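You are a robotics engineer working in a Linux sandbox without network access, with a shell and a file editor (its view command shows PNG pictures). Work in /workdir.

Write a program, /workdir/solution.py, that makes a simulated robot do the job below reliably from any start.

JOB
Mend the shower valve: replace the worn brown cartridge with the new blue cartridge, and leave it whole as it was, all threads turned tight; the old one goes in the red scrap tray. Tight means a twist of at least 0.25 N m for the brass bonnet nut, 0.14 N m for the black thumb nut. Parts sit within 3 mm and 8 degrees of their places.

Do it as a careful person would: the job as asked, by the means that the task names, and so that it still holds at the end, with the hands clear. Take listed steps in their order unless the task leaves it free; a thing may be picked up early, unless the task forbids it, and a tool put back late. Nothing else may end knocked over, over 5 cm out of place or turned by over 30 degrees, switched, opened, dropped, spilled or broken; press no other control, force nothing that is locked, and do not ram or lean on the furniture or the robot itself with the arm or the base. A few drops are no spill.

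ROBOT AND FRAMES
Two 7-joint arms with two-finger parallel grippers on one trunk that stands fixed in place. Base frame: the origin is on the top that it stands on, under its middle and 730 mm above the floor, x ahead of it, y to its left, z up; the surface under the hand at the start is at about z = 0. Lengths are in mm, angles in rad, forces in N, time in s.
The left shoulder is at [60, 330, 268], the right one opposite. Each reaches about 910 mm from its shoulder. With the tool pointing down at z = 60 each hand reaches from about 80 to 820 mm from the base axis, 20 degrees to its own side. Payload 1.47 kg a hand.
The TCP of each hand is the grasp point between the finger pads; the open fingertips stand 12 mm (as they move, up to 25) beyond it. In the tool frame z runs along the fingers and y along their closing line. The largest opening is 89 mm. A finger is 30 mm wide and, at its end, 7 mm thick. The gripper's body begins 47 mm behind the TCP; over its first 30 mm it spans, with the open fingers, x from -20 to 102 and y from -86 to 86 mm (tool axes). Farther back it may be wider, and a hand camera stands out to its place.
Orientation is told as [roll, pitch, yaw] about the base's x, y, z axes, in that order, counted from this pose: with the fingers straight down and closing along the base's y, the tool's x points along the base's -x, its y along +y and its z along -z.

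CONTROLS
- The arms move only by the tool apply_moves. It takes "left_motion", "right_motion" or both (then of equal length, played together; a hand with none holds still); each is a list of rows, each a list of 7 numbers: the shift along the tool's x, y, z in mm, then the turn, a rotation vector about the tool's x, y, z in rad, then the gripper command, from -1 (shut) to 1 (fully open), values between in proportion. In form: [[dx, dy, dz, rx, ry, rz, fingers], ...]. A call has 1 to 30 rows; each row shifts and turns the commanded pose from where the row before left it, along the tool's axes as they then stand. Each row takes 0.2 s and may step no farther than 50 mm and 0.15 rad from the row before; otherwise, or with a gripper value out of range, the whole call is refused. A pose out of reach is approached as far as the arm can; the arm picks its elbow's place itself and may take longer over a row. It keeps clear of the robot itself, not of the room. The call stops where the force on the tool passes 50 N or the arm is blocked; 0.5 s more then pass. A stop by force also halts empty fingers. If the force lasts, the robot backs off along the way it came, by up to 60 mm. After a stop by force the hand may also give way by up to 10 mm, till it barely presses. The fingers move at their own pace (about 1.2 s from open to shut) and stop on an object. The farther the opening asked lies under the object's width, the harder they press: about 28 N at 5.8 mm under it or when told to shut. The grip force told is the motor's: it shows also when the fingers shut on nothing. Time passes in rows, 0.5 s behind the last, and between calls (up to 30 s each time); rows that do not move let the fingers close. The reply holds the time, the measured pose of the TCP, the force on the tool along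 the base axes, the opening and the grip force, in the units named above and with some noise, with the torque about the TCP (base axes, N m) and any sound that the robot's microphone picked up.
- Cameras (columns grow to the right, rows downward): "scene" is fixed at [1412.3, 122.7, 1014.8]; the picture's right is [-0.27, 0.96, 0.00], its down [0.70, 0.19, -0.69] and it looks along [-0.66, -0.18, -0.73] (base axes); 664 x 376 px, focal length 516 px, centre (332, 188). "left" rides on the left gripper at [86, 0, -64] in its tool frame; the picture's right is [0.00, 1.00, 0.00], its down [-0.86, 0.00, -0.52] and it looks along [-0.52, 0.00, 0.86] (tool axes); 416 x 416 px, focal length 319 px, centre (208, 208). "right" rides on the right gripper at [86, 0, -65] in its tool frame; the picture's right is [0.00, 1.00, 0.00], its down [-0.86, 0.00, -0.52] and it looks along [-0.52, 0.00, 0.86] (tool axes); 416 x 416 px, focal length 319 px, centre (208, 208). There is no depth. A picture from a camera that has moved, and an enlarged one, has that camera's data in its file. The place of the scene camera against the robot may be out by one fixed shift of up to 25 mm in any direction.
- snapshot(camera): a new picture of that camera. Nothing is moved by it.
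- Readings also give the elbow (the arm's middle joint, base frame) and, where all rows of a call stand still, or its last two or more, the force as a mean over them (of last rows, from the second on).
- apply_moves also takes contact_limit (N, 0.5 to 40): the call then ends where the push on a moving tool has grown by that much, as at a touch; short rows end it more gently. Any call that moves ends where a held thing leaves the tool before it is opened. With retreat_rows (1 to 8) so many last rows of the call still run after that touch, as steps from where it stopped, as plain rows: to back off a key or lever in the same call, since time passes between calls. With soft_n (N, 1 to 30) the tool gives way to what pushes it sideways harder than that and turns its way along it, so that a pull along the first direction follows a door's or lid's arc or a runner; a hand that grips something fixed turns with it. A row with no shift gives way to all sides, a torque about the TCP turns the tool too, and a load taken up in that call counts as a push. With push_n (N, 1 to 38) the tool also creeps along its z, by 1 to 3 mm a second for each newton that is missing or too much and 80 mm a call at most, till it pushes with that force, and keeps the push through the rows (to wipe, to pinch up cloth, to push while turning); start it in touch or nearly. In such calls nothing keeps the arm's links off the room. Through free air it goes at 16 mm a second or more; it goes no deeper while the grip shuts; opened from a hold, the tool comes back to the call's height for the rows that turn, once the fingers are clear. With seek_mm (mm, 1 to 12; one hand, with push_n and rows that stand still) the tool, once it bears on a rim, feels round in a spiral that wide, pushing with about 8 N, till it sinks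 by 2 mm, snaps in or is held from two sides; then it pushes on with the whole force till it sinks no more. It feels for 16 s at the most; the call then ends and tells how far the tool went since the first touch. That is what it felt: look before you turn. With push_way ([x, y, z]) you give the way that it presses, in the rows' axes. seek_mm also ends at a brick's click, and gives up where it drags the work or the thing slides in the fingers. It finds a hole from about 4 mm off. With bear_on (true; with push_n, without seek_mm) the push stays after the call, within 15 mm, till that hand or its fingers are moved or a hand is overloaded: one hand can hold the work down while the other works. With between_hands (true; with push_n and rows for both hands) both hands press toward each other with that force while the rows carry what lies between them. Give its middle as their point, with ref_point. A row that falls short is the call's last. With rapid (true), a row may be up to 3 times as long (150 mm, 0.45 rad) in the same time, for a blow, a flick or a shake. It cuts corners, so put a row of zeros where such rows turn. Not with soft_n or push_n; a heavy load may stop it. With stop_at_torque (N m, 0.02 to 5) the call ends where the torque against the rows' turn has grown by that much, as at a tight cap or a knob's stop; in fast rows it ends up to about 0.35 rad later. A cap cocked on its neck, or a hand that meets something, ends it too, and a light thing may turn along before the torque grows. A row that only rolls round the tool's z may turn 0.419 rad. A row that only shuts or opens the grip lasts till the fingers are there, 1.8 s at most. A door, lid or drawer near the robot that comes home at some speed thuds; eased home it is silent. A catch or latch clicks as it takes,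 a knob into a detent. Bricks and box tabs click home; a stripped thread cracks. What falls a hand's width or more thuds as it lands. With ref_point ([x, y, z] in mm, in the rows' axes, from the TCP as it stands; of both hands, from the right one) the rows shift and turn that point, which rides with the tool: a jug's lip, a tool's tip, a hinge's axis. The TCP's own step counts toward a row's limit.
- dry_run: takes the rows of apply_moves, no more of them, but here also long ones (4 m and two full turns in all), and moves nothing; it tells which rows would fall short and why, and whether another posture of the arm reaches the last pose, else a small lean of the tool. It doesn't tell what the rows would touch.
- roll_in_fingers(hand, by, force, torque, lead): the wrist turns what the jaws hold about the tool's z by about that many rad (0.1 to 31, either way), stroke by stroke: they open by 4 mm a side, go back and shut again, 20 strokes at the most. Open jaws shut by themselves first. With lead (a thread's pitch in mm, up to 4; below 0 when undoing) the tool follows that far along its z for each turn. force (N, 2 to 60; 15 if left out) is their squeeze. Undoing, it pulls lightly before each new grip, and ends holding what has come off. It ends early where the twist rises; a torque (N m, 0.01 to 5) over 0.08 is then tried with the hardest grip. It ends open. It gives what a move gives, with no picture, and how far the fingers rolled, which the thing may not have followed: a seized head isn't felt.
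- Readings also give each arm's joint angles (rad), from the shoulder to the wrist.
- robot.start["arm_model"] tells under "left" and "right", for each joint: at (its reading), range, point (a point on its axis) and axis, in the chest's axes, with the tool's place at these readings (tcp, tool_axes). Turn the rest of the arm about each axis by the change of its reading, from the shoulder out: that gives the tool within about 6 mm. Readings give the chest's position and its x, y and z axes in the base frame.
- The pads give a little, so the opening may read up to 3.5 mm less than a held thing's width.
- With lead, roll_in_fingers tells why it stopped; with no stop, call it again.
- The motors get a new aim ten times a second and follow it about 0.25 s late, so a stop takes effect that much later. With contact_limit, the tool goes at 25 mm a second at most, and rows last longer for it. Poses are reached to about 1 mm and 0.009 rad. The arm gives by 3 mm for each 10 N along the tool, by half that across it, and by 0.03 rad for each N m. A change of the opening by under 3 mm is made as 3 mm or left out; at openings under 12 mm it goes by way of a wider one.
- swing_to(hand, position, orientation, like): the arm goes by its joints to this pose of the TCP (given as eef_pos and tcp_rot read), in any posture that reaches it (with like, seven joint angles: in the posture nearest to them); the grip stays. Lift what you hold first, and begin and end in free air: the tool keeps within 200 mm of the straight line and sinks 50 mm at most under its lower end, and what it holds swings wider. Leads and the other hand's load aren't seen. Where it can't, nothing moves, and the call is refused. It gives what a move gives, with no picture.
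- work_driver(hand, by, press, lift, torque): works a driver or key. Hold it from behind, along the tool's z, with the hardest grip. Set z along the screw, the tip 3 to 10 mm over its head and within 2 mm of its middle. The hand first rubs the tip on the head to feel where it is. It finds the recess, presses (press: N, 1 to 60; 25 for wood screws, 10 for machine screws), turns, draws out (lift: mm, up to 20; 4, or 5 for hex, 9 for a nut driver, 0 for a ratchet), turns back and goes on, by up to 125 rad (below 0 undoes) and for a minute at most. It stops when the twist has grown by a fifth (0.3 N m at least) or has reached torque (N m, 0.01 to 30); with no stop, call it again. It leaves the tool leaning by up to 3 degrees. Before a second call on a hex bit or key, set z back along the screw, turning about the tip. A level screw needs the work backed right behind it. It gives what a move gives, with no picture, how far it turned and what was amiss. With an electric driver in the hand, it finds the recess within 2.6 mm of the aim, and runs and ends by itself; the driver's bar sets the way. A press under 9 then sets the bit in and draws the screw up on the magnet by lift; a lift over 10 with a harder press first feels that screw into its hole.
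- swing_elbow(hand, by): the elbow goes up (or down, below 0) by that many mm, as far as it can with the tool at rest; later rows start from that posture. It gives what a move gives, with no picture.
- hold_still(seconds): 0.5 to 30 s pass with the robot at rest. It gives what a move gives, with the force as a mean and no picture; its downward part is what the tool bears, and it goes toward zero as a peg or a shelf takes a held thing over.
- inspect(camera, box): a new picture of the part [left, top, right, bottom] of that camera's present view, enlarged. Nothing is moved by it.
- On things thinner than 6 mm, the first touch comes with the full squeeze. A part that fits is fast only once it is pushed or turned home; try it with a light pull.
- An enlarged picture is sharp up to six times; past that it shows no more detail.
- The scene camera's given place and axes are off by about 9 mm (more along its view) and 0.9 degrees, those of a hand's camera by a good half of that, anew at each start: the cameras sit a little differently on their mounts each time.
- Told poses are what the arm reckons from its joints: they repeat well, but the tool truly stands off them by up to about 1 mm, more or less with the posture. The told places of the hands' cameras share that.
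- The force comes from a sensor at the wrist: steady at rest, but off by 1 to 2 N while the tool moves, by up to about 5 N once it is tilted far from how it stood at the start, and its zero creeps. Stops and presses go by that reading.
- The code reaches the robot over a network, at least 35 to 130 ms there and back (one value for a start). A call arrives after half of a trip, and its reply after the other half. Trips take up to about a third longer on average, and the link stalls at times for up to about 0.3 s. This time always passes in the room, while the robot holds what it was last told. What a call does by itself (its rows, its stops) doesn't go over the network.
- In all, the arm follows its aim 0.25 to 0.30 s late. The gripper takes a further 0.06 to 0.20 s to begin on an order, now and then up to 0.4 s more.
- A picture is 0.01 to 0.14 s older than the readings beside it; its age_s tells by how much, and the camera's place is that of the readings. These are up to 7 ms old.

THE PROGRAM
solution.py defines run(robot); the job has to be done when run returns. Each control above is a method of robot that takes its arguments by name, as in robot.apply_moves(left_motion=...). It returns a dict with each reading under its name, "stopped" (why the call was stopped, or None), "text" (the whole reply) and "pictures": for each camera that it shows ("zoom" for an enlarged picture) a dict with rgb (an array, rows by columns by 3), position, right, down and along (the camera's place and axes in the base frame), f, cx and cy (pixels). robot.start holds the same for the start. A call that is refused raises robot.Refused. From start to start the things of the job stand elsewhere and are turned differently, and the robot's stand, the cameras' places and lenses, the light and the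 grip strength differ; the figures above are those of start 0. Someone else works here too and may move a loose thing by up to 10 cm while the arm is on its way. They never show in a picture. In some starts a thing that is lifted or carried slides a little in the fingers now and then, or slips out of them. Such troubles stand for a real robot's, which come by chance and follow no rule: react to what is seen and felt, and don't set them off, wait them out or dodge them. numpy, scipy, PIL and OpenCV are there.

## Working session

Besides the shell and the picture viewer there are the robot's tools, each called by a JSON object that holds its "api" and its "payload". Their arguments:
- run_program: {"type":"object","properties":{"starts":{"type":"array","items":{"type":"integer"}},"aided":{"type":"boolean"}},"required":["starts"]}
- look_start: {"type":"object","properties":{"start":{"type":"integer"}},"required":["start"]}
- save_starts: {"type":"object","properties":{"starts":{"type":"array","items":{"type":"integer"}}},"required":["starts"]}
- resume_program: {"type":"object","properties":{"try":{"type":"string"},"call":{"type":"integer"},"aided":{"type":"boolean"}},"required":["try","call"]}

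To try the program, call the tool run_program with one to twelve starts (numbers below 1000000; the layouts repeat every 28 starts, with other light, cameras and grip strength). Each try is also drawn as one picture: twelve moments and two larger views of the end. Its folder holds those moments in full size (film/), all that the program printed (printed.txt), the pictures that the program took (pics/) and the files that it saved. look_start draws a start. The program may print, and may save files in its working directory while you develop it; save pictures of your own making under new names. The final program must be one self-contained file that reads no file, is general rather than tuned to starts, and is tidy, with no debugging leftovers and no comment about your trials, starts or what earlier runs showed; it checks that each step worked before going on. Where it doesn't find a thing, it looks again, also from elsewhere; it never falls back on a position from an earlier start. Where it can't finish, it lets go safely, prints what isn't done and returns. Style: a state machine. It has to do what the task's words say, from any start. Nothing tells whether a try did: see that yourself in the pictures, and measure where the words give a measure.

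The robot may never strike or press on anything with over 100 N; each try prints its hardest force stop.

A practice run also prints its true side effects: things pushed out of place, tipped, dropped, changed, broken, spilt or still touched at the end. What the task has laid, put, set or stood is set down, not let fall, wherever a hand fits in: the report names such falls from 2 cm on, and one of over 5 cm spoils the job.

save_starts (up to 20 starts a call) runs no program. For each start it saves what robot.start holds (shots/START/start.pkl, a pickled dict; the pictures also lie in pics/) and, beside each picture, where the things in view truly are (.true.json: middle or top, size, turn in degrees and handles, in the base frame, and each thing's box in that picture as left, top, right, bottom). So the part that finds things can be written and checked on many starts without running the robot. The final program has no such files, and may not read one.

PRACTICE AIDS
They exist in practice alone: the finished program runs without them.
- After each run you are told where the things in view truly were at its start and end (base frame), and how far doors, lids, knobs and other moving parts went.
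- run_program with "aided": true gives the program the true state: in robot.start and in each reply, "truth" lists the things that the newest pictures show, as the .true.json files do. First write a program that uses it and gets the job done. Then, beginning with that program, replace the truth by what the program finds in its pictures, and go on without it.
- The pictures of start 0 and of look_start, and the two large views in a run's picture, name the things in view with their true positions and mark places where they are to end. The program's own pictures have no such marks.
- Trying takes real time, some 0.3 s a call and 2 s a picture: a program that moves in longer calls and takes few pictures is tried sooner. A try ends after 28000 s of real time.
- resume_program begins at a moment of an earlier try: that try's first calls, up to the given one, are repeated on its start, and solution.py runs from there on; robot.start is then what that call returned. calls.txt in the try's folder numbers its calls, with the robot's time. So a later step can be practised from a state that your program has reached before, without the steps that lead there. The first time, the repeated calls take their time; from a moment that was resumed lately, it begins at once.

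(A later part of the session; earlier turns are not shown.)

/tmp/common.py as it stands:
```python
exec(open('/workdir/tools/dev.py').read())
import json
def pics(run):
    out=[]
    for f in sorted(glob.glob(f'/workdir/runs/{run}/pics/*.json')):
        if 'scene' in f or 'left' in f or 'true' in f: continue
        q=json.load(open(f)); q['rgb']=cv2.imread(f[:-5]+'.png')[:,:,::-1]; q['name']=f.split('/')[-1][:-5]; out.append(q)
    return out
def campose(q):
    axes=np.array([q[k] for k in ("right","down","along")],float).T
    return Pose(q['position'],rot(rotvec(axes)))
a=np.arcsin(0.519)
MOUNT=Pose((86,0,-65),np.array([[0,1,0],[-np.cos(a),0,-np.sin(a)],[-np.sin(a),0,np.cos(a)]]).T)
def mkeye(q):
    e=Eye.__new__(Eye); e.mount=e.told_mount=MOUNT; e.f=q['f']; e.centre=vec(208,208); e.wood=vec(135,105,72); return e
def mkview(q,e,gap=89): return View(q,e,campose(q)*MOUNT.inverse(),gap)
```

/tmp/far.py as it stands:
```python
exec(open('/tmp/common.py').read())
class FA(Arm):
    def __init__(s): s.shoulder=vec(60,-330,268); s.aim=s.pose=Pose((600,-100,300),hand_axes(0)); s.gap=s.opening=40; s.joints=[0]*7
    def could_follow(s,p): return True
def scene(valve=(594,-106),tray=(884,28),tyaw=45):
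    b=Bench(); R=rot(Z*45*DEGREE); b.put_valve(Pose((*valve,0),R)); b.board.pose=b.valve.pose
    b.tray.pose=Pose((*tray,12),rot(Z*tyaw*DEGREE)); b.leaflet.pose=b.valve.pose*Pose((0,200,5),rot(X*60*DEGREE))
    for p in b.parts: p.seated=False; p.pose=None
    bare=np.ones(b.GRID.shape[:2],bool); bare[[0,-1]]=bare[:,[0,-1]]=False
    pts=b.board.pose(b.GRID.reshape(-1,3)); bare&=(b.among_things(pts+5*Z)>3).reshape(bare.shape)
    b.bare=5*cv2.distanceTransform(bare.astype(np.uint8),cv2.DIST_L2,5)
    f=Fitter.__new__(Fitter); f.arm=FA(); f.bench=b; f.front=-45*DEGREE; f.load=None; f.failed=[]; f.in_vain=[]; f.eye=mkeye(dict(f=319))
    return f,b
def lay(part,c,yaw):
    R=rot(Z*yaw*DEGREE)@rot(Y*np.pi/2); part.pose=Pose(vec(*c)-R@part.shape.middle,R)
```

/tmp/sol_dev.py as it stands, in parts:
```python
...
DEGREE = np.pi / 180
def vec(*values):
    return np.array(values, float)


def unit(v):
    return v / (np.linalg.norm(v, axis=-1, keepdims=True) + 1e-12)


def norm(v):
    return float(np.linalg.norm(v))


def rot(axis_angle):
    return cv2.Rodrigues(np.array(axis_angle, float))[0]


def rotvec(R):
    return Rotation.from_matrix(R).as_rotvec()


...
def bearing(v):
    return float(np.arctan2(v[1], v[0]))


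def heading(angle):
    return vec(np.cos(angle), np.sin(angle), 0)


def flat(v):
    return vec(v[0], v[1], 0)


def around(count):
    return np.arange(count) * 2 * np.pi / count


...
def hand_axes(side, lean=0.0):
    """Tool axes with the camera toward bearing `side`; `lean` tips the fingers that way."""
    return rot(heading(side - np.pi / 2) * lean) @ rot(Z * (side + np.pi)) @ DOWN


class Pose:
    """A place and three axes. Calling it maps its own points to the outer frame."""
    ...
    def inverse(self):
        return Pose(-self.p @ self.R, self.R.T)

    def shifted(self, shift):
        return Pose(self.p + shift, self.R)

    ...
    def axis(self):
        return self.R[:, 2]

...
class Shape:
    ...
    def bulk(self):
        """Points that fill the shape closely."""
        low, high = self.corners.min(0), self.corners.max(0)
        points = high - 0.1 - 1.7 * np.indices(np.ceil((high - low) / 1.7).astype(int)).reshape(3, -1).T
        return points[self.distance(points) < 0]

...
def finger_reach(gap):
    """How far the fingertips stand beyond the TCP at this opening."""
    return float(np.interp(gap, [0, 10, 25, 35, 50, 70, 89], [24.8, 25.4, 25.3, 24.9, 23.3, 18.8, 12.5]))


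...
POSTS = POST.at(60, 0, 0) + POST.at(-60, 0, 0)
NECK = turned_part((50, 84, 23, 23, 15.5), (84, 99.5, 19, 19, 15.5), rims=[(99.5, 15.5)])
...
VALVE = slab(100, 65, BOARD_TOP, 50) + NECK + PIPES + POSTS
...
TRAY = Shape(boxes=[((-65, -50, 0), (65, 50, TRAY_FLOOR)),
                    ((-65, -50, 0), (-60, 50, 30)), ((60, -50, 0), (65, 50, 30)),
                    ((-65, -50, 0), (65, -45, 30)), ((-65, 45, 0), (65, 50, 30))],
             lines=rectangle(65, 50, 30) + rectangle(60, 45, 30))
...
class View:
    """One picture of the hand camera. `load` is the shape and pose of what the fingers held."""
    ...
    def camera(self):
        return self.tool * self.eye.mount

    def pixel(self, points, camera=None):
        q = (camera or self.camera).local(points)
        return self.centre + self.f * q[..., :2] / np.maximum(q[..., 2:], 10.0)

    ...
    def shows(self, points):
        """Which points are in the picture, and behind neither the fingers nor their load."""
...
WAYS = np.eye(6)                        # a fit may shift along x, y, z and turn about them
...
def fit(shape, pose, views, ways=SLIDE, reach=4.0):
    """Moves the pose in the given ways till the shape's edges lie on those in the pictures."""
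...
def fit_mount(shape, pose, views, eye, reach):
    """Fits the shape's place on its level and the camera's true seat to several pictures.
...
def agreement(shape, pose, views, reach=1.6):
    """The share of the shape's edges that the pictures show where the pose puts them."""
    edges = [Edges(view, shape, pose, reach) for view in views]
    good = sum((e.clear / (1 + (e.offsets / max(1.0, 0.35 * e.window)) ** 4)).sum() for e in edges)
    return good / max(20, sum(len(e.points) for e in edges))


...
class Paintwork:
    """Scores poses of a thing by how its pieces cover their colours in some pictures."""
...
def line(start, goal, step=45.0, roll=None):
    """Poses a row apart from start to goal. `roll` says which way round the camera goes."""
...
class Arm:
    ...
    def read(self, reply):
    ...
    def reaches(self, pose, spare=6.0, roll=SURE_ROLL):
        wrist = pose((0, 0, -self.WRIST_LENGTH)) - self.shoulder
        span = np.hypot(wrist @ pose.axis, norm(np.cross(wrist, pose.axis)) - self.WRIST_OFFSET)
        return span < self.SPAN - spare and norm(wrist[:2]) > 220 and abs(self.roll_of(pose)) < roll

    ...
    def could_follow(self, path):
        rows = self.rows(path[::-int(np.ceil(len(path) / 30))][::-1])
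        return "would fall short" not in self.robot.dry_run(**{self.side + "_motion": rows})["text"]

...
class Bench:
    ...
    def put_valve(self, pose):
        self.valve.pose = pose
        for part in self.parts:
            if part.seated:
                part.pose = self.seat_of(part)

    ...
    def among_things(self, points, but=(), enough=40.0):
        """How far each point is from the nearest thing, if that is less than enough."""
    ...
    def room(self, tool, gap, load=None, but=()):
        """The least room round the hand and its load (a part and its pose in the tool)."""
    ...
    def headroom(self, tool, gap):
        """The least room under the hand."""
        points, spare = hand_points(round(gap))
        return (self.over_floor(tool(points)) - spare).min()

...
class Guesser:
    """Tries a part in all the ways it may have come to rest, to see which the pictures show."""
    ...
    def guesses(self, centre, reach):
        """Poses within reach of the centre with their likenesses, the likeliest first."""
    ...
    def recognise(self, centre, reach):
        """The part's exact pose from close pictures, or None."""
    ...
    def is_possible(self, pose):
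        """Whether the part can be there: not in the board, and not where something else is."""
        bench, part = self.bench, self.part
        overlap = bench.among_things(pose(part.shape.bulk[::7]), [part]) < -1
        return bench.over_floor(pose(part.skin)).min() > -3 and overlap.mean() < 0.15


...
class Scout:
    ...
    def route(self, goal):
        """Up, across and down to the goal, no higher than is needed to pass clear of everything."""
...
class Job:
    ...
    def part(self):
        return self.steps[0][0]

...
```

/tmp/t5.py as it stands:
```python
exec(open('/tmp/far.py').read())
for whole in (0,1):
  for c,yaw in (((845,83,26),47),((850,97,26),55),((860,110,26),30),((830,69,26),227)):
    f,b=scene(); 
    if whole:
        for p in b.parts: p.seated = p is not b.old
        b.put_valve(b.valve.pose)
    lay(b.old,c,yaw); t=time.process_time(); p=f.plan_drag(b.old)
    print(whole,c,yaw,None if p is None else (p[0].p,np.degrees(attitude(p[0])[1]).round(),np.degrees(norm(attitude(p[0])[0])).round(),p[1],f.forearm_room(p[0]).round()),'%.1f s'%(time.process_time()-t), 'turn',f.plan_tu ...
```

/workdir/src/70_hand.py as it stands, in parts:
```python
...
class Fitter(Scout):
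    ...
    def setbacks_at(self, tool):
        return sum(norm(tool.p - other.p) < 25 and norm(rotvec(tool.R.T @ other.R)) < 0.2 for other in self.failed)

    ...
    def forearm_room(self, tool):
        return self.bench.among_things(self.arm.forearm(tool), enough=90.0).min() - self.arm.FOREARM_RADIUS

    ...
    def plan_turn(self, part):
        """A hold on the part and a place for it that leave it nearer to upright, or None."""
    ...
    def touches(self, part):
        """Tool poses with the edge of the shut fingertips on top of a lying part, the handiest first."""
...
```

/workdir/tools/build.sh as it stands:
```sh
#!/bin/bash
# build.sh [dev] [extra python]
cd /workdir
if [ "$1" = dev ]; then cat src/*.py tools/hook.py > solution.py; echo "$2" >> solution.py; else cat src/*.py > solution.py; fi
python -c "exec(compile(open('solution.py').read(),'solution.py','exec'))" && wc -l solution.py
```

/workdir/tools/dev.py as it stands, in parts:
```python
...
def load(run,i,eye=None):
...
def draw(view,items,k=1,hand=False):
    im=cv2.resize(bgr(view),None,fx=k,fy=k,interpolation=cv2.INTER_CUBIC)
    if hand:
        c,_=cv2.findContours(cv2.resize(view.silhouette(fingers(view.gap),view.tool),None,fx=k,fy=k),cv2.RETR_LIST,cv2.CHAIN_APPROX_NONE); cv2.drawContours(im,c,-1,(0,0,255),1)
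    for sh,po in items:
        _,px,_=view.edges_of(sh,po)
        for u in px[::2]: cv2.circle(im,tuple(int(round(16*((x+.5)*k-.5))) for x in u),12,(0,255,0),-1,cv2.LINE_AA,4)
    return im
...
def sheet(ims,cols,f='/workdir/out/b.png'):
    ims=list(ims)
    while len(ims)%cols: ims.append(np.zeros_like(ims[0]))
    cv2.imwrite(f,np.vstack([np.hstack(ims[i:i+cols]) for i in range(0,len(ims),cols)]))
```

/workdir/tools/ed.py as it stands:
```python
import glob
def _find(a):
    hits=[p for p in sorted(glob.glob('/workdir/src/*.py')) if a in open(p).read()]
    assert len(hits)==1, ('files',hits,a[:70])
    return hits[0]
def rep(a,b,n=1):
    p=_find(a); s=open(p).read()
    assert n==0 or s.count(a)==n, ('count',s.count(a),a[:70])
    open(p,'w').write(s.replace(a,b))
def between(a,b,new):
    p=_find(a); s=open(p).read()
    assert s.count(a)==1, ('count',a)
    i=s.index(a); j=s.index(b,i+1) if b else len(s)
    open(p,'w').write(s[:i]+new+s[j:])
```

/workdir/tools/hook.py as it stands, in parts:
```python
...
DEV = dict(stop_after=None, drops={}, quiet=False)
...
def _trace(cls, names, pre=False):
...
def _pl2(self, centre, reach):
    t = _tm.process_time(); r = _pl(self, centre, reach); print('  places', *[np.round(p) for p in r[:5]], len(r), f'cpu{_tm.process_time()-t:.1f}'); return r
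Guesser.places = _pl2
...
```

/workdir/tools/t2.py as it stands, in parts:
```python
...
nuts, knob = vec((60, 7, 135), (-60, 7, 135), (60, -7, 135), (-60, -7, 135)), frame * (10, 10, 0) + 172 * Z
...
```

View /workdir/out/b.png

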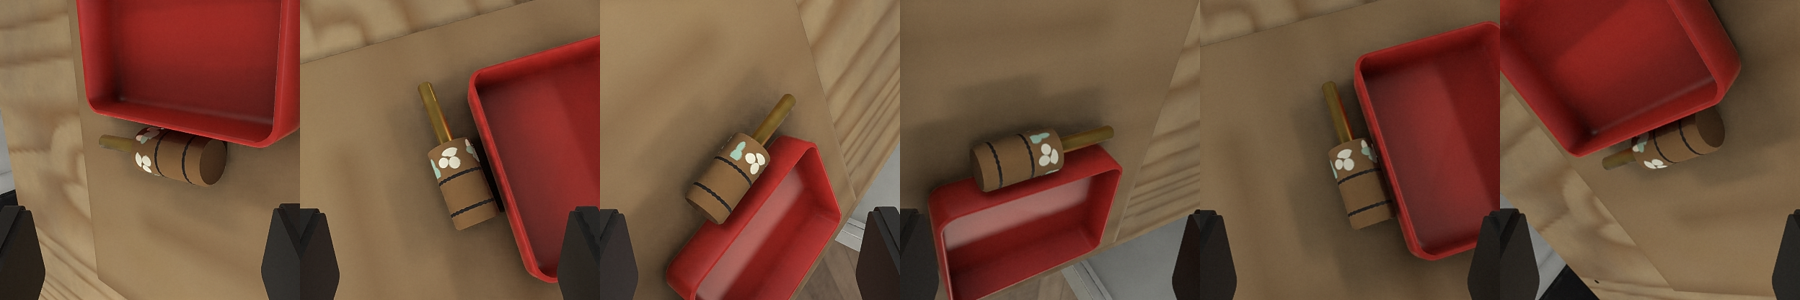

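```bash
cd /workdir && python - <<'E'
exec(open('/workdir/tools/ed.py').read())
between('''    def touches(self, part):''','''    def ways_into_tray(self):''','''    def touches(self, part, shift):
        """Tool poses that set the edge of the shut fingertips on top of a lying part, with room for that shift."""
        arm, bench = self.arm, self.bench
        height, width = max(part.waists, key=lambda waist: waist[1])
        for lean, side, share in product(np.arange(15, 66, 10) * DEGREE, around(36), (1, 0.65, 0.35)):
            R, top = hand_axes(side, lean), part.pose((0, 0, share * height)) + Z * width / 2
            tool = Pose(top - R @ (-14, 0, finger_reach(0) - 1), R)
            if (abs(heading(side) @ part.pose.axis) > 0.5 and not self.setbacks_at(tool)
                    and all(arm.reaches(pose) and self.forearm_room(pose) > 5 and bench.headroom(pose, 0) > 3
                            and bench.room(pose, 0, but=[part]) > -1
                            for pose in [tool.shifted(40 * Z), tool] + line(tool, tool.shifted(shift), 15))):
                yield tool

    def plan_drag(self, part):
        """A touch on a lying part, and a shift along its axis to where it can be pinched; or None."""
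        lying = part.pose
        if not part.round or abs(lying.axis[2]) > 0.5:
            return None
        for length in (45, -45, 75, -75, 105, -105):
            shift = length * unit(flat(lying.axis))
            spine = lying(np.outer(np.arange(min(length, 0), part.height + max(length, 0), 3), Z))
            part.pose = lying.shifted(0.8 * shift)
            helps = self.bench.among_things(spine, [part]).min() > 5 and self.plan_turn(part)
            part.pose = lying
            for tool in islice(self.touches(part, shift), 6 if helps else 0):
                if self.arm.could_follow(self.route(tool.shifted(25 * Z)) + [tool, tool.shifted(shift)]):
                    return tool, shift
        return None

''')
E
sed -i 's/((850,97,26),55)/((850,97,26),50)/' /tmp/t5.py; python /tmp/t5.py; grep -c "def ways_into_tray" src/70_hand.py
cat > tools/resume_dev.py <<'E'
import pickle,sys,numpy as np
S=pickle.load(open(f'/tmp/state_{sys.argv[1]}.pkl','rb')); bare=S.pop('bare')
print(f"_S={S!r}")
print(f"_BARE=np.unpackbits(np.frombuffer(bytes.fromhex({np.packbits(bare).tobytes().hex()!r}),np.uint8))[:{bare.size}].reshape({bare.shape})")
print('''
def _setup(job):
    P=lambda k: Pose(_S[k][0],rot(_S[k][1])); b,f=job.bench,job.fitter
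    f.eye.mount=f.eye.told_mount*P('d'); f.eye.wood=vec(*_S['wood'])
    for p in b.parts: p.seated=False; p.pose=None
    b.put_valve(P('valve')); b.board.pose=P('board'); b.leaflet.pose=P('leaflet'); b.tray.pose=P('tray')
    b.bare=5*cv2.distanceTransform(_BARE.astype(np.uint8),cv2.DIST_L2,5); f.front=bearing(-b.board.pose.R[:,1])
    b.new.pose=Pose(_NEW); job.steps=[(b.old,job.scrap)]; job.lost_at=b.tray.pose
    job.clear_left_arm=job.choose
DEV.update(setup=_setup,tmax=1500,quiet=True)
_trace(Fitter,['plan_drag']); _trace(Job,['draw_out'],True)
''')
print(f"_NEW={sys.argv[2]}")
E
tools/build.sh dev "$(python tools/resume_dev.py 039_start108 '(517,-28,12)')"
```

```text
0 (845, 83, 26) 47 (array([812.36,  55.43,  66.73]), np.float64(-0.0), np.float64(45.0), array([-30.69, -32.91,  -0.  ]), np.float64(20.0)) 1.1 s turn False
0 (850, 97, 26) 50 (array([818.94,  66.92,  66.73]), np.float64(10.0), np.float64(45.0), array([-48.21, -57.45,  -0.  ]), np.float64(7.0)) 1.4 s turn False
0 (860, 110, 26) 30 (array([816.06,  89.16,  65.12]), np.float64(10.0), np.float64(55.0), array([-38.97, -22.5 ,  -0.  ]), np.float64(16.0)) 1.0 s turn False
0 (830, 69, 26) 227 None 3.7 s turn True
1 (845, 83, 26) 47 None 2.5 s turn False
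1 (850, 97, 26) 50 None 1.7 s turn False
1 (860, 110, 26) 30 None 1.6 s turn False
1 (830, 69, 26) 227 None 2.9 s turn False
1
2259 solution.py
```

{"api": "resume_program", "payload": {"try": "039_start108", "call": 241}}

```text
start 108: the program ran to its end; ended at 1517 s after 376 calls; force stops 0; side effects: none; picture: runs/040_start108/film.png
truly, at the start (base frame, mm): new blue cartridge middle [517.0, -28.0, 60.0], turned 89.0 degrees; white shower knob middle [594.0, -106.0, 155.0], turned 45.0 degrees; nickel cover plate middle [594.0, -106.0, 127.0], turned 45.0 degrees; black thumb nut middle [552.0, -148.0, 128.0], turned 45.0 degrees; black thumb nut middle [636.0, -64.0, 128.0], turned 45.0 degrees; red scrap tray top [884.0, 28.0, 16.0], turned 45.0 degrees; leaflet middle [405.0, 83.0, 133.0], turned 49.0 degrees; shower valve middle [594.0, -106.0, 74.0], turned 45.0 degrees; shower valve board middle [629.0, -141.0, 12.0], turned 45.0 degrees
truly, at the end (base frame, mm): new blue cartridge middle [517.0, -28.0, 60.0], turned 89.0 degrees; white shower knob middle [706.0, -212.0, 29.0], turned 75.0 degrees; brass bonnet nut middle [352.0, -254.0, 25.0], turned -50.0 degrees; nickel cover plate middle [452.0, -296.0, 21.0], turned 75.0 degrees; black thumb nut middle [593.0, -297.0, 19.0], turned -2.0 degrees; black thumb nut middle [396.0, -184.0, 19.0], turned -46.0 degrees; worn brown cartridge middle [845.0, 83.0, 26.0], turned -44.0 degrees; red scrap tray top [884.0, 28.0, 16.0], turned 45.0 degrees; shower valve middle [594.0, -106.0, 74.0], turned 45.0 degrees; shower valve board middle [629.0, -141.0, 12.0], turned 45.0 degrees; leaflet middle [405.0, 83.0, 133.0], turned 49.0 degrees; red scrap tray middle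 [884.0, 28.0, 27.0], turned 45.0 degrees
ply12 [636.5, -75.6, 340.6] [0.003, -0.002, 1.199] F [-0.3, -0.7, -0.5] gap 88.0 J 0.4 0.7 0.1 0.7 -0.1 1.7 2.4 E -4/193
pick_up, worn cartridge: setting an array element with a sequence. The requested array has an inhomogeneous shape after 1 dimensions. The detected shape was (2,) + inhomogeneous part.
== back_off [worn cartridge] call 376 t1516 wall1120
................................................................................................................................................................................................................................................................................................................................................................................................................................................................................................................................................................................................................................................................................................................................................................................................................................................................................................................................................................................................................................................................................................................................................................................................................................................................................................................................................................................................................................................................................................................................................................................................................................................................................................................................................................................................................................................................................................................................................................................................................................................................................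....................................................................................................
END calls 376 t 1516.3 wall 1120 cpu 112
```

```bash
cd /workdir && md5sum solution.py out/solution_039.py && head -c 3500 runs/040_start108/printed.txt; echo; grep -E "^(pick_up|turn_up|draw_out|==)" runs/040_start108/printed.txt | cut -c1-150 | head -30
```

```text
91d5209694b00d3d5dd5c0dd4a2b24e7  solution.py
70d0637eb87a31eb471fecc09f074efb  out/solution_039.py
start None {}
== pick_up [worn cartridge] call 0 t0 wall0
    #1 t746 apply17 [476.6, -134.2, 390.0] [0.004, 0.0, -2.7] F [0.2, -0.3, -0.2] gap 8.0 J -0.8 -0.1 1.2 1.6 0.1 1.6 -0.1 E 28/293
    #2 t748 swing0 [476.4, -134.2, 389.5] [-0.005, 0.002, -2.698] F [0.0, -0.5, -0.1] gap 8.0 J 0.4 -0.0 0.1 1.6 0.0 1.6 -0.0 E 1/295
    #3 t752 apply17 [798.8, -123.4, 237.4] [-0.517, -0.07, 1.845] F [0.0, -0.6, -0.5] gap 8.0 J 0.4 0.7 -0.2 1.2 0.3 0.7 1.4 E 18/187
    #4 t753 apply1 [799.3, -120.4, 236.1] [-0.522, -0.077, 1.861] F [0.1, -0.4, -0.7] gap 8.0 J 0.4 0.7 -0.1 1.2 0.3 0.7 1.4 E 18/186
    fit (v0) (P[880.98  31.19  12.  ] tilt0.0@0 yaw45.2 0.38)
    tray share 0.77
  fit_tray [883.73  32.48  27.  ] -> True cpu0.9
  tray_is_filled -> False cpu0.9
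    #6 t760 apply30 [650.9, -80.2, 330.7] [0.045, -0.017, -0.738] F [0.1, -0.2, -0.3] gap 8.0 J 0.2 0.7 0.4 0.8 -0.3 1.6 -1.9 E -24/200
    #7 t762 apply3 [636.1, -75.8, 340.0] [0.0, 0.002, -0.361] F [0.0, 0.0, -0.2] gap 8.0 J 0.2 0.7 0.5 0.7 -0.3 1.7 -2.3 E -22/190
    #9 t765 apply12 [636.2, -77.1, 340.0] [-0.002, 0.0, -1.941] F [0.1, -0.4, -0.4] gap 8.0 J 0.3 0.7 0.2 0.8 -0.1 1.7 -0.7 E -12/194
    #11 t768 apply12 [635.9, -76.4, 339.9] [-0.003, 0.0, 2.776] F [0.1, -0.3, -0.2] gap 8.0 J 0.4 0.7 0.0 0.8 -0.0 1.7 0.8 E -1/197
    #13 t771 apply12 [635.8, -76.4, 339.8] [0.0, -0.002, 1.199] F [0.1, -0.1, -0.6] gap 8.0 J 0.5 0.7 -0.2 0.8 0.1 1.7 2.3 E 11/195
pick_up, worn cartridge: setting an array element with a sequence. The requested array has an inhomogeneous shape after 1 dimensions. The detected shape was (2,) + inhomogeneous part.
== back_off [worn cartridge] call 14 t771 wall42
    #15 t776 apply1 [635.8, -76.5, 339.6] [0.0, -0.001, 1.203] F [0.1, -0.1, -0.7] gap 16.0 J 0.5 0.7 -0.2 0.8 0.1 1.7 2.3 E 11/195
    #16 t778 apply10c [635.4, -76.7, 362.6] [-0.001, -0.003, 1.203] F [0.2, -0.2, -0.1] gap 16.0 J 0.5 0.8 -0.2 0.4 0.1 1.9 2.3 E 1/157 right hand out of reach, approached as far as the arm can: row 7 (row 7: the arm is stretched; short by 5.0 mm and 0.0 r
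== pick_up [worn cartridge] call 16 t778 wall50
    #17 t781 apply9 [796.0, -122.6, 237.1] [-0.52, -0.075, 1.854] F [0.0, -0.4, -0.7] gap 16.0 J 0.3 0.7 0.0 1.2 0.1 0.7 1.5 E 2/191
    fit (v5) (P[880.82  31.39  12.  ] tilt0.0@0 yaw45.2 0.39)
    tray share 0.77
  fit_tray [880.98  31.19  27.  ] -> True cpu0.9
  tray_is_filled -> False cpu0.9
    #19 t789 apply30 [651.2, -80.5, 331.8] [0.049, -0.023, -0.738] F [-0.1, -0.5, -0.4] gap 16.0 J 0.1 0.7 0.6 0.8 -0.4 1.6 -1.9 E -32/198
    #20 t790 apply3 [636.5, -76.1, 340.8] [-0.004, 0.0, -0.372] F [0.1, -0.5, -0.3] gap 16.0 J 0.2 0.7 0.6 0.7 -0.4 1.8 -2.2 E -26/185
    #22 t793 apply12 [636.5, -76.0, 340.6] [0.0, -0.003, -1.942] F [0.5, -0.5, -0.4] gap 16.0 J 0.3 0.7 0.4 0.7 -0.2 1.7 -0.7 E -16/189
    #24 t796 apply12 [636.6, -76.7, 340.2] [0.002, 0.0, 2.766] F [0.1, -0.5, -0.1] gap 16.0 J 0.4 0.7 0.1 0.7 -0.1 1.7 0.8 E -6/192
    #26 t800 apply12 [637.0, -76.6, 341.3] [0.0, 0.0, 1.203] F [0.2, -0.2, -0.1] gap 16.0 J 0.5 0.7 -0.1 0.7 0.1 1.7 2.3 E 5/192
    #27 t800 apply1 [636.6, -76.1, 339.4] [0.0, 0.0, 1.195] F [-0.2, -0.4, -0.3] gap 16.0 J 0.5 0.7 -0.1 0.7 0.1 1.7 2.3 E 5/194
pick_up, worn cartridge: setting an array element with a sequence. The requested array has an inhomogeneous shape after 1 dimensions. The detected shape was (2,) + inhomogeneous part.
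== back_off [worn cartridge] call 28 t800 wall76
    #29 t805 apply1 [636.7, -76.2, 339.4] [0.0, 0.0, 1.195] F [-0.2, -0.4, -0.2
== pick_up [worn cartridge] call 0 t0 wall0
pick_up, worn cartridge: setting an array element with a sequence. The requested array has an inhomogeneous shape after 1 dimensions. The detected sha
== back_off [worn cartridge] call 14 t771 wall42
== pick_up [worn cartridge] call 16 t778 wall50
pick_up, worn cartridge: setting an array element with a sequence. The requested array has an inhomogeneous shape after 1 dimensions. The detected sha
== back_off [worn cartridge] call 28 t800 wall76
== pick_up [worn cartridge] call 30 t807 wall83
pick_up, worn cartridge: setting an array element with a sequence. The requested array has an inhomogeneous shape after 1 dimensions. The detected sha
== back_off [worn cartridge] call 41 t828 wall113
== pick_up [worn cartridge] call 43 t834 wall118
pick_up, worn cartridge: setting an array element with a sequence. The requested array has an inhomogeneous shape after 1 dimensions. The detected sha
== back_off [worn cartridge] call 54 t856 wall144
== pick_up [worn cartridge] call 56 t862 wall151
pick_up, worn cartridge: setting an array element with a sequence. The requested array has an inhomogeneous shape after 1 dimensions. The detected sha
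== back_off [worn cartridge] call 67 t883 wall184
== pick_up [worn cartridge] call 69 t889 wall193
pick_up, worn cartridge: setting an array element with a sequence. The requested array has an inhomogeneous shape after 1 dimensions. The detected sha
== back_off [worn cartridge] call 80 t910 wall224
== pick_up [worn cartridge] call 82 t917 wall232
pick_up, worn cartridge: setting an array element with a sequence. The requested array has an inhomogeneous shape after 1 dimensions. The detected sha
== back_off [worn cartridge] call 94 t939 wall264
== pick_up [worn cartridge] call 96 t945 wall274
pick_up, worn cartridge: setting an array element with a sequence. The requested array has an inhomogeneous shape after 1 dimensions. The detected sha
== back_off [worn cartridge] call 107 t966 wall308
== pick_up [worn cartridge] call 109 t973 wall317
pick_up, worn cartridge: setting an array element with a sequence. The requested array has an inhomogeneous shape after 1 dimensions. The detected sha
== back_off [worn cartridge] call 120 t994 wall351
== pick_up [worn cartridge] call 122 t1000 wall361
pick_up, worn cartridge: setting an array element with a sequence. The requested array has an inhomogeneous shape after 1 dimensions. The detected sha
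== give_up [worn cartridge] call 133 t1022 wall393
```

```bash
cd /workdir && sed -i "s/\*\[np.round(p) for p in r\[:5\]\]/*[np.round(p) for _, p in r[:5]]/" tools/hook.py && grep -c "for _, p in r" tools/hook.py && sed -i 's/tmax=1500/tmax=1050/' tools/resume_dev.py && tools/build.sh dev "$(python tools/resume_dev.py 039_start108 '(517,-28,12)')"
```

```text
1
2259 solution.py
```

{"api": "resume_program", "payload": {"try": "039_start108", "call": 241}}

```text
start 108: the program ran to its end; ended at 1295 s after 253 calls; force stops 0; side effects: none; picture: runs/041_start108/film.png
truly, at the start (base frame, mm): new blue cartridge middle [517.0, -28.0, 60.0], turned 89.0 degrees; white shower knob middle [594.0, -106.0, 155.0], turned 45.0 degrees; nickel cover plate middle [594.0, -106.0, 127.0], turned 45.0 degrees; black thumb nut middle [552.0, -148.0, 128.0], turned 45.0 degrees; black thumb nut middle [636.0, -64.0, 128.0], turned 45.0 degrees; red scrap tray top [884.0, 28.0, 16.0], turned 45.0 degrees; leaflet middle [405.0, 83.0, 133.0], turned 49.0 degrees; shower valve middle [594.0, -106.0, 74.0], turned 45.0 degrees; shower valve board middle [629.0, -141.0, 12.0], turned 45.0 degrees
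truly, at the end (base frame, mm): new blue cartridge middle [517.0, -28.0, 60.0], turned 89.0 degrees; white shower knob middle [706.0, -212.0, 29.0], turned 75.0 degrees; brass bonnet nut middle [352.0, -254.0, 25.0], turned -50.0 degrees; nickel cover plate middle [452.0, -296.0, 21.0], turned 75.0 degrees; black thumb nut middle [593.0, -297.0, 19.0], turned -2.0 degrees; black thumb nut middle [396.0, -184.0, 19.0], turned -46.0 degrees; worn brown cartridge middle [845.0, 83.0, 26.0], turned -44.0 degrees; red scrap tray top [884.0, 28.0, 16.0], turned 45.0 degrees; leaflet middle [405.0, 83.0, 133.0], turned 49.0 degrees; shower valve middle [594.0, -106.0, 74.0], turned 45.0 degrees; shower valve board middle [629.0, -141.0, 12.0], turned 45.0 degrees; red scrap tray middle [884.0, 28.0, 27.0], turned 45.0 degrees
-0.9] gap 16.0 J 0.5 0.7 0.2 1.2 -0.2 1.2 0.1 E -23/187
    #252 t1294 apply7 [549.4, 86.3, 165.0] [0.002, 0.002, -1.6] F [-0.5, -0.1, -0.6] gap 16.0 J 0.4 0.7 0.4 1.3 -0.3 1.2 -0.7 E -40/196
  examine worn cartridge [546.31  49.4   29.23] 34.56 -> None cpu0.3
pick_up, worn cartridge: it is not to be seen
== back_off [worn cartridge] call 253 t1294 wall894
......................................................................................................................................................................................................................................................................................................................................................................................................................................................................................................................................................................................................................................................................................................................................................................................................................................................................................................................................................................................................................................................................................................................................................................................................................................................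..............................................................................................................................................................................................................................................................................................................................................................................................................................................................................................................................................................................................................................................................................................................................................................................................................................................................................................................................
END calls 253 t 1294.5 wall 894 cpu 156
```

```bash
cd /workdir; grep -E "^(pick_up|turn_up|draw_out|==)|places|examine|plan_" runs/041_start108/printed.txt | cut -c1-210 | head -24; grep -n -E "pick_up|turn_upright" runs/039_start108/printed.txt | head -3
```

```text
== pick_up [worn cartridge] call 0 t0 wall0
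  places [ 592. -105.   97.] [ 543. -154.   89.] [641. -56. 105.] [845.  85.  26.] [ 593. -106.  157.] 13 cpu3.9
  examine worn cartridge [ 591.97 -104.91   96.7 ] 34.56 -> None cpu5.3
  examine worn cartridge [ 542.85 -154.03   88.68] 34.56 -> None cpu4.7
  examine worn cartridge [641.08 -55.8  104.97] 34.56 -> None cpu5.2
  places [ 597. -103.   97.] [ 379. -236.   48.] [ 568. -152.  126.] [ 593. -106.  157.] [646. -75. 121.] 15 cpu4.8
  examine worn cartridge [ 596.55 -103.05   96.7 ] 34.56 -> None cpu4.9
  examine worn cartridge [ 379.03 -236.37   48.22] 34.56 -> None cpu4.8
  examine worn cartridge [ 568.48 -152.17  125.73] 34.56 -> None cpu4.4
  places [ 591. -101.   95.] [626. -59. 120.] [843.  81.  26.] [ 593. -106.  157.] [ 542. -157.   96.] 12 cpu2.9
  examine worn cartridge [843.26  81.3   25.88] 34.56 -> None cpu4.6
  examine worn cartridge [ 593.27 -105.79  157.  ] 34.56 -> None cpu4.9
  examine worn cartridge [660.83 -80.09  73.42] 34.56 -> None cpu5.3
  places [ 357. -259.   60.] [ 525. -182.   93.] [ 350. -203.   25.] [ 518. -189.   25.] [ 518. -126.   63.] 13 cpu3.1
  examine worn cartridge [ 356.85 -259.34   60.24] 34.56 -> None cpu5.2
  examine worn cartridge [ 349.84 -203.2    25.42] 34.56 -> None cpu6.0
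  examine worn cartridge [ 518.24 -189.17   24.98] 34.56 -> None cpu6.8
pick_up, worn cartridge: it is not to be seen
== back_off [worn cartridge] call 131 t1020 wall500
== pick_up [worn cartridge] call 133 t1031 wall515
  places [ 592. -105.   97.] [ 543. -154.   89.] [641. -56. 105.] [845.  85.  26.] [ 593. -106.  157.] 12 cpu3.5
  examine worn cartridge [493.73  -6.68  49.34] 34.56 -> None cpu5.9
  examine worn cartridge [535.83 -48.78  60.81] 34.56 -> None cpu5.5
  examine worn cartridge [ 542.85 -154.03   88.68] 34.56 -> None cpu5.2
3:turn_upright, worn cartridge: the hand cannot get at it
4:turn_upright, worn cartridge: the hand cannot get at it
5:turn_upright, worn cartridge: the hand cannot get at it
```

```bash
cd /workdir && grep -n -E "examine|fit \(v|places" runs/041_start108/printed.txt | cut -c1-120 | sed -n 1,16p; cat > /tmp/t7.py <<'E'
exec(open('/tmp/far.py').read())
vs=[load('041_start108',i) for i in range(60)]
P=vec(843.26,81.3,25.88)
idx=[v.idx for v in vs if norm(v.pixel(P)-vec(*v.rgb.shape[1::-1])/2)<25 and v.f>400]
print(idx)
V=[vs[i] for i in idx[:3]]; b=V[0].bench; part=b.old
g=Guesser(b,part,V); print(fmt(g.recognise(P,34.56)))
ims=[]
for s,guess in g.guesses(P,34.56)[:8]:
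    pose=fit(part.shape,guess,V,WAYS,1.5*g.step)
    print('%.2f'%s,fmt(guess),'->',fmt(pose),'%.2f'%agreement(part.shape,pose,V),'%.2f'%Paintwork(part,P,V).share(pose),g.is_possible(pose), (b.among_things(pose(part.shape.bulk[::7]), [part]) < -1).mean().round(2))
    if not ims: ims=[draw(v,[(part.shape,pose),(TRAY,b.tray.pose)]) for v in V]
sheet([cv2.resize(i,(500,500)) for i in ims],3)
E
python /tmp/t7.py
```

```text
8:    fit (v0) (P[887.94  31.25  12.  ] tilt0.0@0 yaw45.2 0.38)
18:  places [ 592. -105.   97.] [ 543. -154.   89.] [641. -56. 105.] [845.  85.  26.] [ 593. -106.  157.] 13 cpu3.9
22:  examine worn cartridge [ 591.97 -104.91   96.7 ] 34.56 -> None cpu5.3
26:  examine worn cartridge [ 542.85 -154.03   88.68] 34.56 -> None cpu4.7
30:  examine worn cartridge [641.08 -55.8  104.97] 34.56 -> None cpu5.2
37:  places [ 597. -103.   97.] [ 379. -236.   48.] [ 568. -152.  126.] [ 593. -106.  157.] [646. -75. 121.] 15 cpu4.8
42:  examine worn cartridge [ 596.55 -103.05   96.7 ] 34.56 -> None cpu4.9
50:  examine worn cartridge [ 379.03 -236.37   48.22] 34.56 -> None cpu4.8
56:  examine worn cartridge [ 568.48 -152.17  125.73] 34.56 -> None cpu4.4
61:  places [ 591. -101.   95.] [626. -59. 120.] [843.  81.  26.] [ 593. -106.  157.] [ 542. -157.   96.] 12 cpu2.9
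66:  examine worn cartridge [843.26  81.3   25.88] 34.56 -> None cpu4.6
76:  examine worn cartridge [ 593.27 -105.79  157.  ] 34.56 -> None cpu4.9
80:  examine worn cartridge [660.83 -80.09  73.42] 34.56 -> None cpu5.3
85:  places [ 357. -259.   60.] [ 525. -182.   93.] [ 350. -203.   25.] [ 518. -189.   25.] [ 518. -126.   63.] 13 cpu3.
89:  examine worn cartridge [ 356.85 -259.34   60.24] 34.56 -> None cpu5.2
93:  examine worn cartridge [ 349.84 -203.2    25.42] 34.56 -> None cpu6.0
[31, 32, 33]
None
0.51 P[808.48  57.06  25.88] tilt90.0@42 yaw132.0 -> P[808.9   54.29  26.22] tilt89.4@43 yaw-46.2 0.26 0.28 True 0.0
0.49 P[886.1  120.62  25.88] tilt90.0@-138 yaw132.0 -> P[880.73 117.28  42.32] tilt106.1@-137 yaw-58.4 0.20 -0.18 True 0.0
0.47 P[877.46 112.71  23.32] tilt68.0@-158 yaw70.5 -> P[876.71 111.27  18.83] tilt62.7@-155 yaw56.3 0.19 -0.07 False 0.0
0.46 P[802.65  65.09  25.42] tilt90.0@30 yaw120.0 -> P[804.93  57.66  31.17] tilt96.6@33 yaw-71.5 0.27 0.18 True 0.0
0.46 P[891.94 112.59  25.42] tilt90.0@-150 yaw120.0 -> P[891.67 114.24  23.21] tilt90.8@-150 yaw120.2 0.20 -0.21 False 0.02
0.46 P[879.89 112.65  20.43] tilt45.0@-150 yaw50.9 -> P[874.85 112.61  16.36] tilt41.1@-146 yaw8.6 0.24 -0.04 False 0.0
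0.45 P[810.11  79.    50.91] tilt112.0@23 yaw154.5 -> P[808.16  80.23  57.79] tilt115.2@19 yaw154.0 0.18 -0.05 True 0.0
0.45 P[871.7  127.27  25.73] tilt90.0@-126 yaw-36.0 -> P[869.79 126.17  20.87] tilt85.5@-123 yaw-21.7 0.18 -0.09 False 0.0
```

View /workdir/out/b.png

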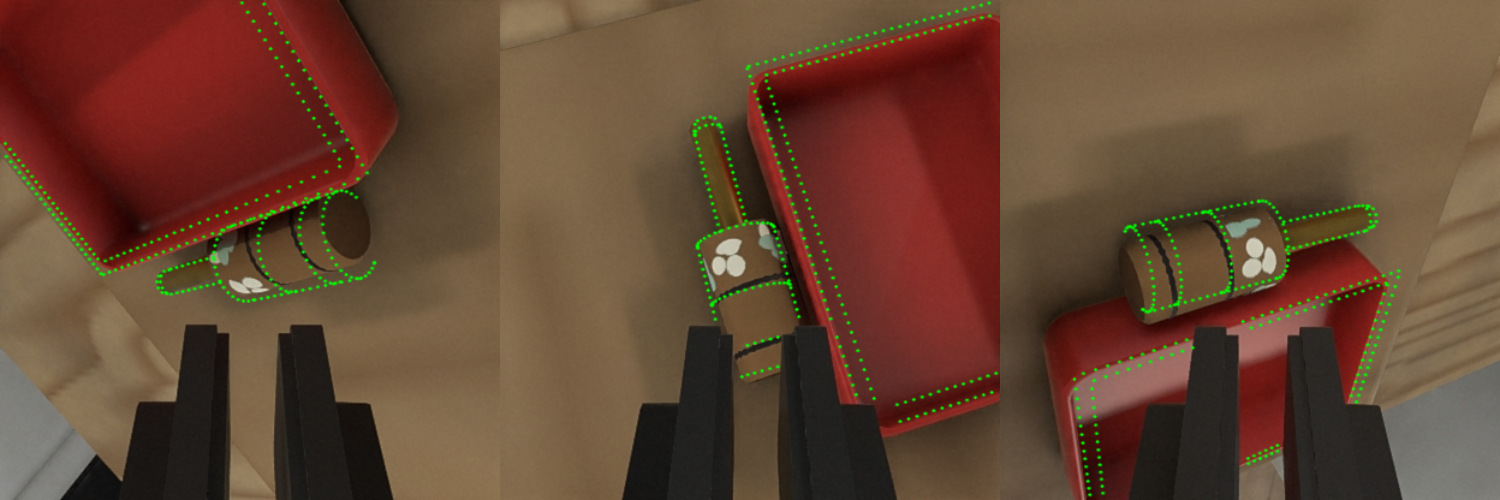

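```bash
cd /workdir && cat > /tmp/t8.py <<'E'
exec(open('/tmp/far.py').read())
import pickle
vs=[load('041_start108',i) for i in (31,32,33)]
print('mount used',vs[0].eye.mount.p,np.degrees(rotvec(MOUNT.R.T@vs[0].eye.mount.R)))
S=pickle.load(open('/tmp/state_039_start108.pkl','rb')); print(S['d'],np.degrees(S['d'][1]))
d=Pose(S['d'][0],rot(S['d'][1]))
P=pics('041_start108'); print(len(P))
for v in vs:
    q=min(P,key=lambda q:norm(vec(*q['position'])-v.camera.p)+abs(q['f']-v.f)+abs(q['cx']-v.centre[0]))
    told=v.tool.inverse()*campose(q); print(q['name'],told.p,np.degrees(rotvec(MOUNT.R.T@told.R)),q['f'],v.f,q.get('age_s'))
P9=pics('039_start108'); e=mkeye(P9[0]); e.mount=MOUNT*d; e.wood=vs[0].eye.wood
b=vs[0].bench; part=b.old; Pt=vec(845,83,26)
for k in range(len(P9)-2):
    if P9[k]['name'] in ('309_zoom','341_zoom','356_zoom','367_zoom','376_zoom'):
        V=[mkview(q,e,20) for q in P9[k:k+3]]; r=Guesser(b,part,V).recognise(Pt,34.56); print(P9[k]['name'],fmt(r),r and agreement(part.shape,r,V))
E
python /tmp/t8.py
```

```text
mount used [ 78.73  -3.18 -57.17] [ 0.18  0.54 -0.53]
([-2.3708, 3.0843, 9.9163], [0.000417, 0.009802, -0.009415]) [ 0.02  0.56 -0.54]
107
368_zoom [ 86.44   0.9  -64.29] [ 0.16  0.03 -0.  ] 524.8 524.8 0.123
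370_zoom [ 85.42   0.68 -64.79] [0.23 0.06 0.11] 526.9 526.9 0.1
372_zoom [ 86.15  -0.82 -64.9 ] [ 0.14 -0.06  0.07] 524.8 524.8 0.101
309_zoom None None
341_zoom None None
356_zoom P[811.54  49.51  26.92] tilt90.0@46 yaw-43.6 0.5681283514793934
367_zoom P[811.93  49.26  27.32] tilt90.0@46 yaw136.4 0.5414623376492665
376_zoom P[811.11  49.14  28.75] tilt90.0@46 yaw-43.7 0.5115979564667124
```

```bash
cd /workdir && cat > /tmp/t9.py <<'E'
exec(open('/tmp/far.py').read())
import os
run=[r for r in sorted(os.listdir('runs')) if r.startswith('035') and os.path.exists(f'runs/{r}/v000.pkl')][:3]+['041_start108']
for r in run:
    P=[q for q in pics(r) if not q['name'].startswith('000')]; n=len(glob.glob(f'runs/{r}/v*.pkl')); T=[]; vs=[]
    for i in range(min(n,64)):
        v=load(r,i); q=min(P,key=lambda q:norm(vec(*q['position'])-v.camera.p)+abs(q['f']-v.f)+abs(q['cx']-v.centre[0])+(np.abs(q['rgb'][::40,::40]-v.rgb[::40,::40]).mean() if q['rgb'].shape==v.rgb.shape else 99))
        told=v.tool.inverse()*campose(q); T.append(np.r_[told.p,np.degrees(rotvec(MOUNT.R.T@told.R))]); vs.append((v,q))
    T=np.array(T); print(r,len(P),n,'median',np.median(T,0),'mad',np.median(np.abs(T-np.median(T,0)),0),'p90',np.percentile(np.abs(T-np.median(T,0)),90,axis=0))
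    if r.startswith('035'):
        m=np.median(T,0); told=Pose(m[:3],MOUNT.R@rot(np.radians(m[3:])))
        for own in (0,1):
            e=copy.copy(vs[0][0].eye); V=[View(q,e,campose(q)*told.inverse() if own else v.tool,89) for v,q in vs[:8]]; b=vs[10][0].bench
            pose=fit_mount(b.face,b.valve.pose,V,e,5); print('   own' if own else '   arm',fmt(pose),e.mount.p,'%.3f %.3f'%(agreement(b.face,pose,V[5:]),agreement(b.face,pose,V[5:],0.8)))
E
python /tmp/t9.py
```

```text
035_start58 51 51 median [ 87.48   0.08 -63.6    0.17   0.06  -0.01] mad [0.11 0.23 0.19 0.03 0.03 0.03] p90 [1.62 0.82 0.32 0.06 0.07 0.08]
   arm P[ 523.32 -106.13    0.  ] tilt0.0@0 yaw45.0 [ 87.32   2.61 -67.15] 0.704 0.704
   own P[ 524.28 -107.13    0.  ] tilt0.0@0 yaw45.2 [ 88.64   2.62 -67.04] 0.705 0.701
035_start59 52 52 median [ 85.7   -0.19 -64.06   0.09   0.17   0.11] mad [0.22 0.24 0.23 0.03 0.04 0.03] p90 [1.12 0.62 0.41 0.15 0.26 0.15]
   arm P[452.07  36.46   0.  ] tilt0.0@0 yaw45.0 [ 79.53  -2.22 -62.  ] 0.782 0.784
   own P[451.    36.61   0.  ] tilt0.0@0 yaw44.8 [ 78.81  -2.71 -62.08] 0.755 0.755
035_start61 52 52 median [ 85.7    0.66 -64.03   0.16  -0.05  -0.04] mad [0.16 0.17 0.15 0.04 0.04 0.03] p90 [0.67 1.03 0.42 0.07 0.07 0.06]
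   arm P[ 524.43 -106.93    0.  ] tilt0.0@0 yaw44.8 [ 88.58  -5.24 -63.15] 0.772 0.777
   own P[ 523.78 -106.87    0.  ] tilt0.0@0 yaw44.5 [ 88.36  -4.07 -63.08] 0.775 0.779
041_start108 107 106 median [ 86.23   0.23 -64.02   0.12  -0.01   0.01] mad [0.53 0.62 0.14 0.03 0.02 0.04] p90 [0.8  1.06 0.56 0.07 0.07 0.1 ]
```

```bash
cd /workdir && cat > /tmp/t10.py <<'E'
exec(open('/tmp/far.py').read())
import pickle
e=load('041_start108',0).eye
vs=[load('041_start108',i,e) for i in range(34)]; b=vs[0].bench
V=[v for v in vs if v.shows(b.valve.pose(vec((0,0,90),(0,0,60)))).all()][:16]
print([v.idx for v in V], agreement(VALVE,b.valve.pose,V))
shape=NECK+POSTS
pose=fit_mount(shape,b.valve.pose,V,e,4); print(fmt(pose),e.mount.p,np.degrees(rotvec(MOUNT.R.T@e.mount.R)),agreement(VALVE,pose,V))
W=vs[31:34]; r=Guesser(b,b.old,W).recognise(vec(845,83,26),34.56); print(fmt(r),r and agreement(b.old.shape,r,W))
if r is None:
    lay(b.old,(845,83,26),46); c=Pose(flat(b.old.pose.p),b.old.pose.R)
E
python /tmp/t10.py
```

```text
[1, 2, 3, 4, 5, 6, 7, 8, 9, 10, 11, 13, 14, 15, 16, 17] 0.4711541175764081
P[ 593.82 -105.06    0.  ] tilt0.0@0 yaw45.2 [ 78.61  -2.32 -56.61] [ 0.14  0.49 -0.47] 0.6518340416499624
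P[811.59  50.86  28.01] tilt90.0@46 yaw-43.7 0.5056927730029466
```

```bash
cd /workdir && python tools/resume_dev.py 039_start108 '(517,-28,12)' > /tmp/setup108.py && cat >> /tmp/setup108.py <<'E'
_s0=_setup
def _setup2(job):
    _s0(job); b,f=job.bench,job.fitter
    a=np.arcsin(0.519); M=np.array([[0,1,0],[-np.cos(a),0,-np.sin(a)],[-np.sin(a),0,np.cos(a)]]).T
    f.eye.mount=Pose((78.61,-2.32,-56.61),M@rot(np.radians([0.14,0.49,-0.47])))
    b.tray.pose=Pose((884,29,12),b.tray.pose.R)
    b.old.pose=Pose((811.6,50,26),rot(Z*46*DEGREE)@rot(Y*np.pi/2))
    for p,c in ((b.knob,(706,-212)),(b.bonnet,(352,-254)),(b.plate,(452,-296)),(b.nuts[0],(593,-297)),(b.nuts[1],(396,-184))): p.pose=Pose((*c,12),rot(Z*75*DEGREE))
    def search(*a,**k): raise SystemExit
    f.search=search
DEV.update(setup=_setup2,tmax=1000)
E
tools/build.sh dev "$(cat /tmp/setup108.py)"
```

```text
2270 solution.py
```

{"api": "resume_program", "payload": {"try": "039_start108", "call": 241}}

```text
start 108: the program ran to its end; ended at 1009 s after 136 calls; force stops 0; side effects: none; picture: runs/042_start108/film.png
truly, at the start (base frame, mm): new blue cartridge middle [517.0, -28.0, 60.0], turned 89.0 degrees; white shower knob middle [594.0, -106.0, 155.0], turned 45.0 degrees; nickel cover plate middle [594.0, -106.0, 127.0], turned 45.0 degrees; black thumb nut middle [552.0, -148.0, 128.0], turned 45.0 degrees; black thumb nut middle [636.0, -64.0, 128.0], turned 45.0 degrees; red scrap tray top [884.0, 28.0, 16.0], turned 45.0 degrees; leaflet middle [405.0, 83.0, 133.0], turned 49.0 degrees; shower valve middle [594.0, -106.0, 74.0], turned 45.0 degrees; shower valve board middle [629.0, -141.0, 12.0], turned 45.0 degrees
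truly, at the end (base frame, mm): white shower knob middle [706.0, -212.0, 29.0], turned 75.0 degrees; brass bonnet nut middle [352.0, -254.0, 25.0], turned -50.0 degrees; nickel cover plate middle [452.0, -296.0, 21.0], turned 75.0 degrees; black thumb nut middle [593.0, -297.0, 19.0], turned -2.0 degrees; black thumb nut middle [396.0, -184.0, 19.0], turned -46.0 degrees; worn brown cartridge middle [566.0, -357.0, 26.0], turned -106.0 degrees; red scrap tray top [911.0, 48.0, 16.0], turned 41.0 degrees; shower valve board middle [629.0, -141.0, 12.0], turned 45.0 degrees; shower valve middle [594.0, -106.0, 74.0], turned 45.0 degrees; light bulb middle [-14.0, 622.0, 202.0], turned 135.0 degrees; radio tuning knob middle [56.0, 760.0, 206.0], turned to 0.0 degrees (shut 0.0, open 270.0); radio volume knob middle [28.0, 797.0, 206.0], turned to 0.0 degrees (shut 0.0, open 270.0)
truly, parts that move: radio tuning knob turns from 0 (shut) to 270 (open) degrees: 0 at the start, 0 to 0 on the way, 0 at the end; radio volume knob turns from 0 (shut) to 270 (open) degrees: 0 at the start, 0 to 0 on the way, 0 at the end
apply14 [587.4, -343.8, 168.1] [0.0, 0.002, -2.642] F [-0.2, -0.2, -0.3] gap 42.2 J -0.5 1.2 1.5 1.1 1.9 -1.7 -3.1 E -88/93 right hand out of reach, approached as far as the arm can: row 5 (row 5: joint 6, 7 at its end (1 is at the shoulder); s
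pick_up, worn cartridge: the arm did not get where it was sent
== back_off [worn cartridge] call 136 t1009 wall436
....................................................................................................................................................................................................................................................................................................................................................................................................................................................................................................................................................................................................................................................................................................................................................................................................................................................................................................................................................................................................................................................................................................................................................................................................................................................................................................................................................................................................................................................................................................................................................................................................................................................................................................................................................................................................................................................................................................................................................................................................................................................................................................................................................................................
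END calls 136 t 1008.8 wall 436 cpu 39
```

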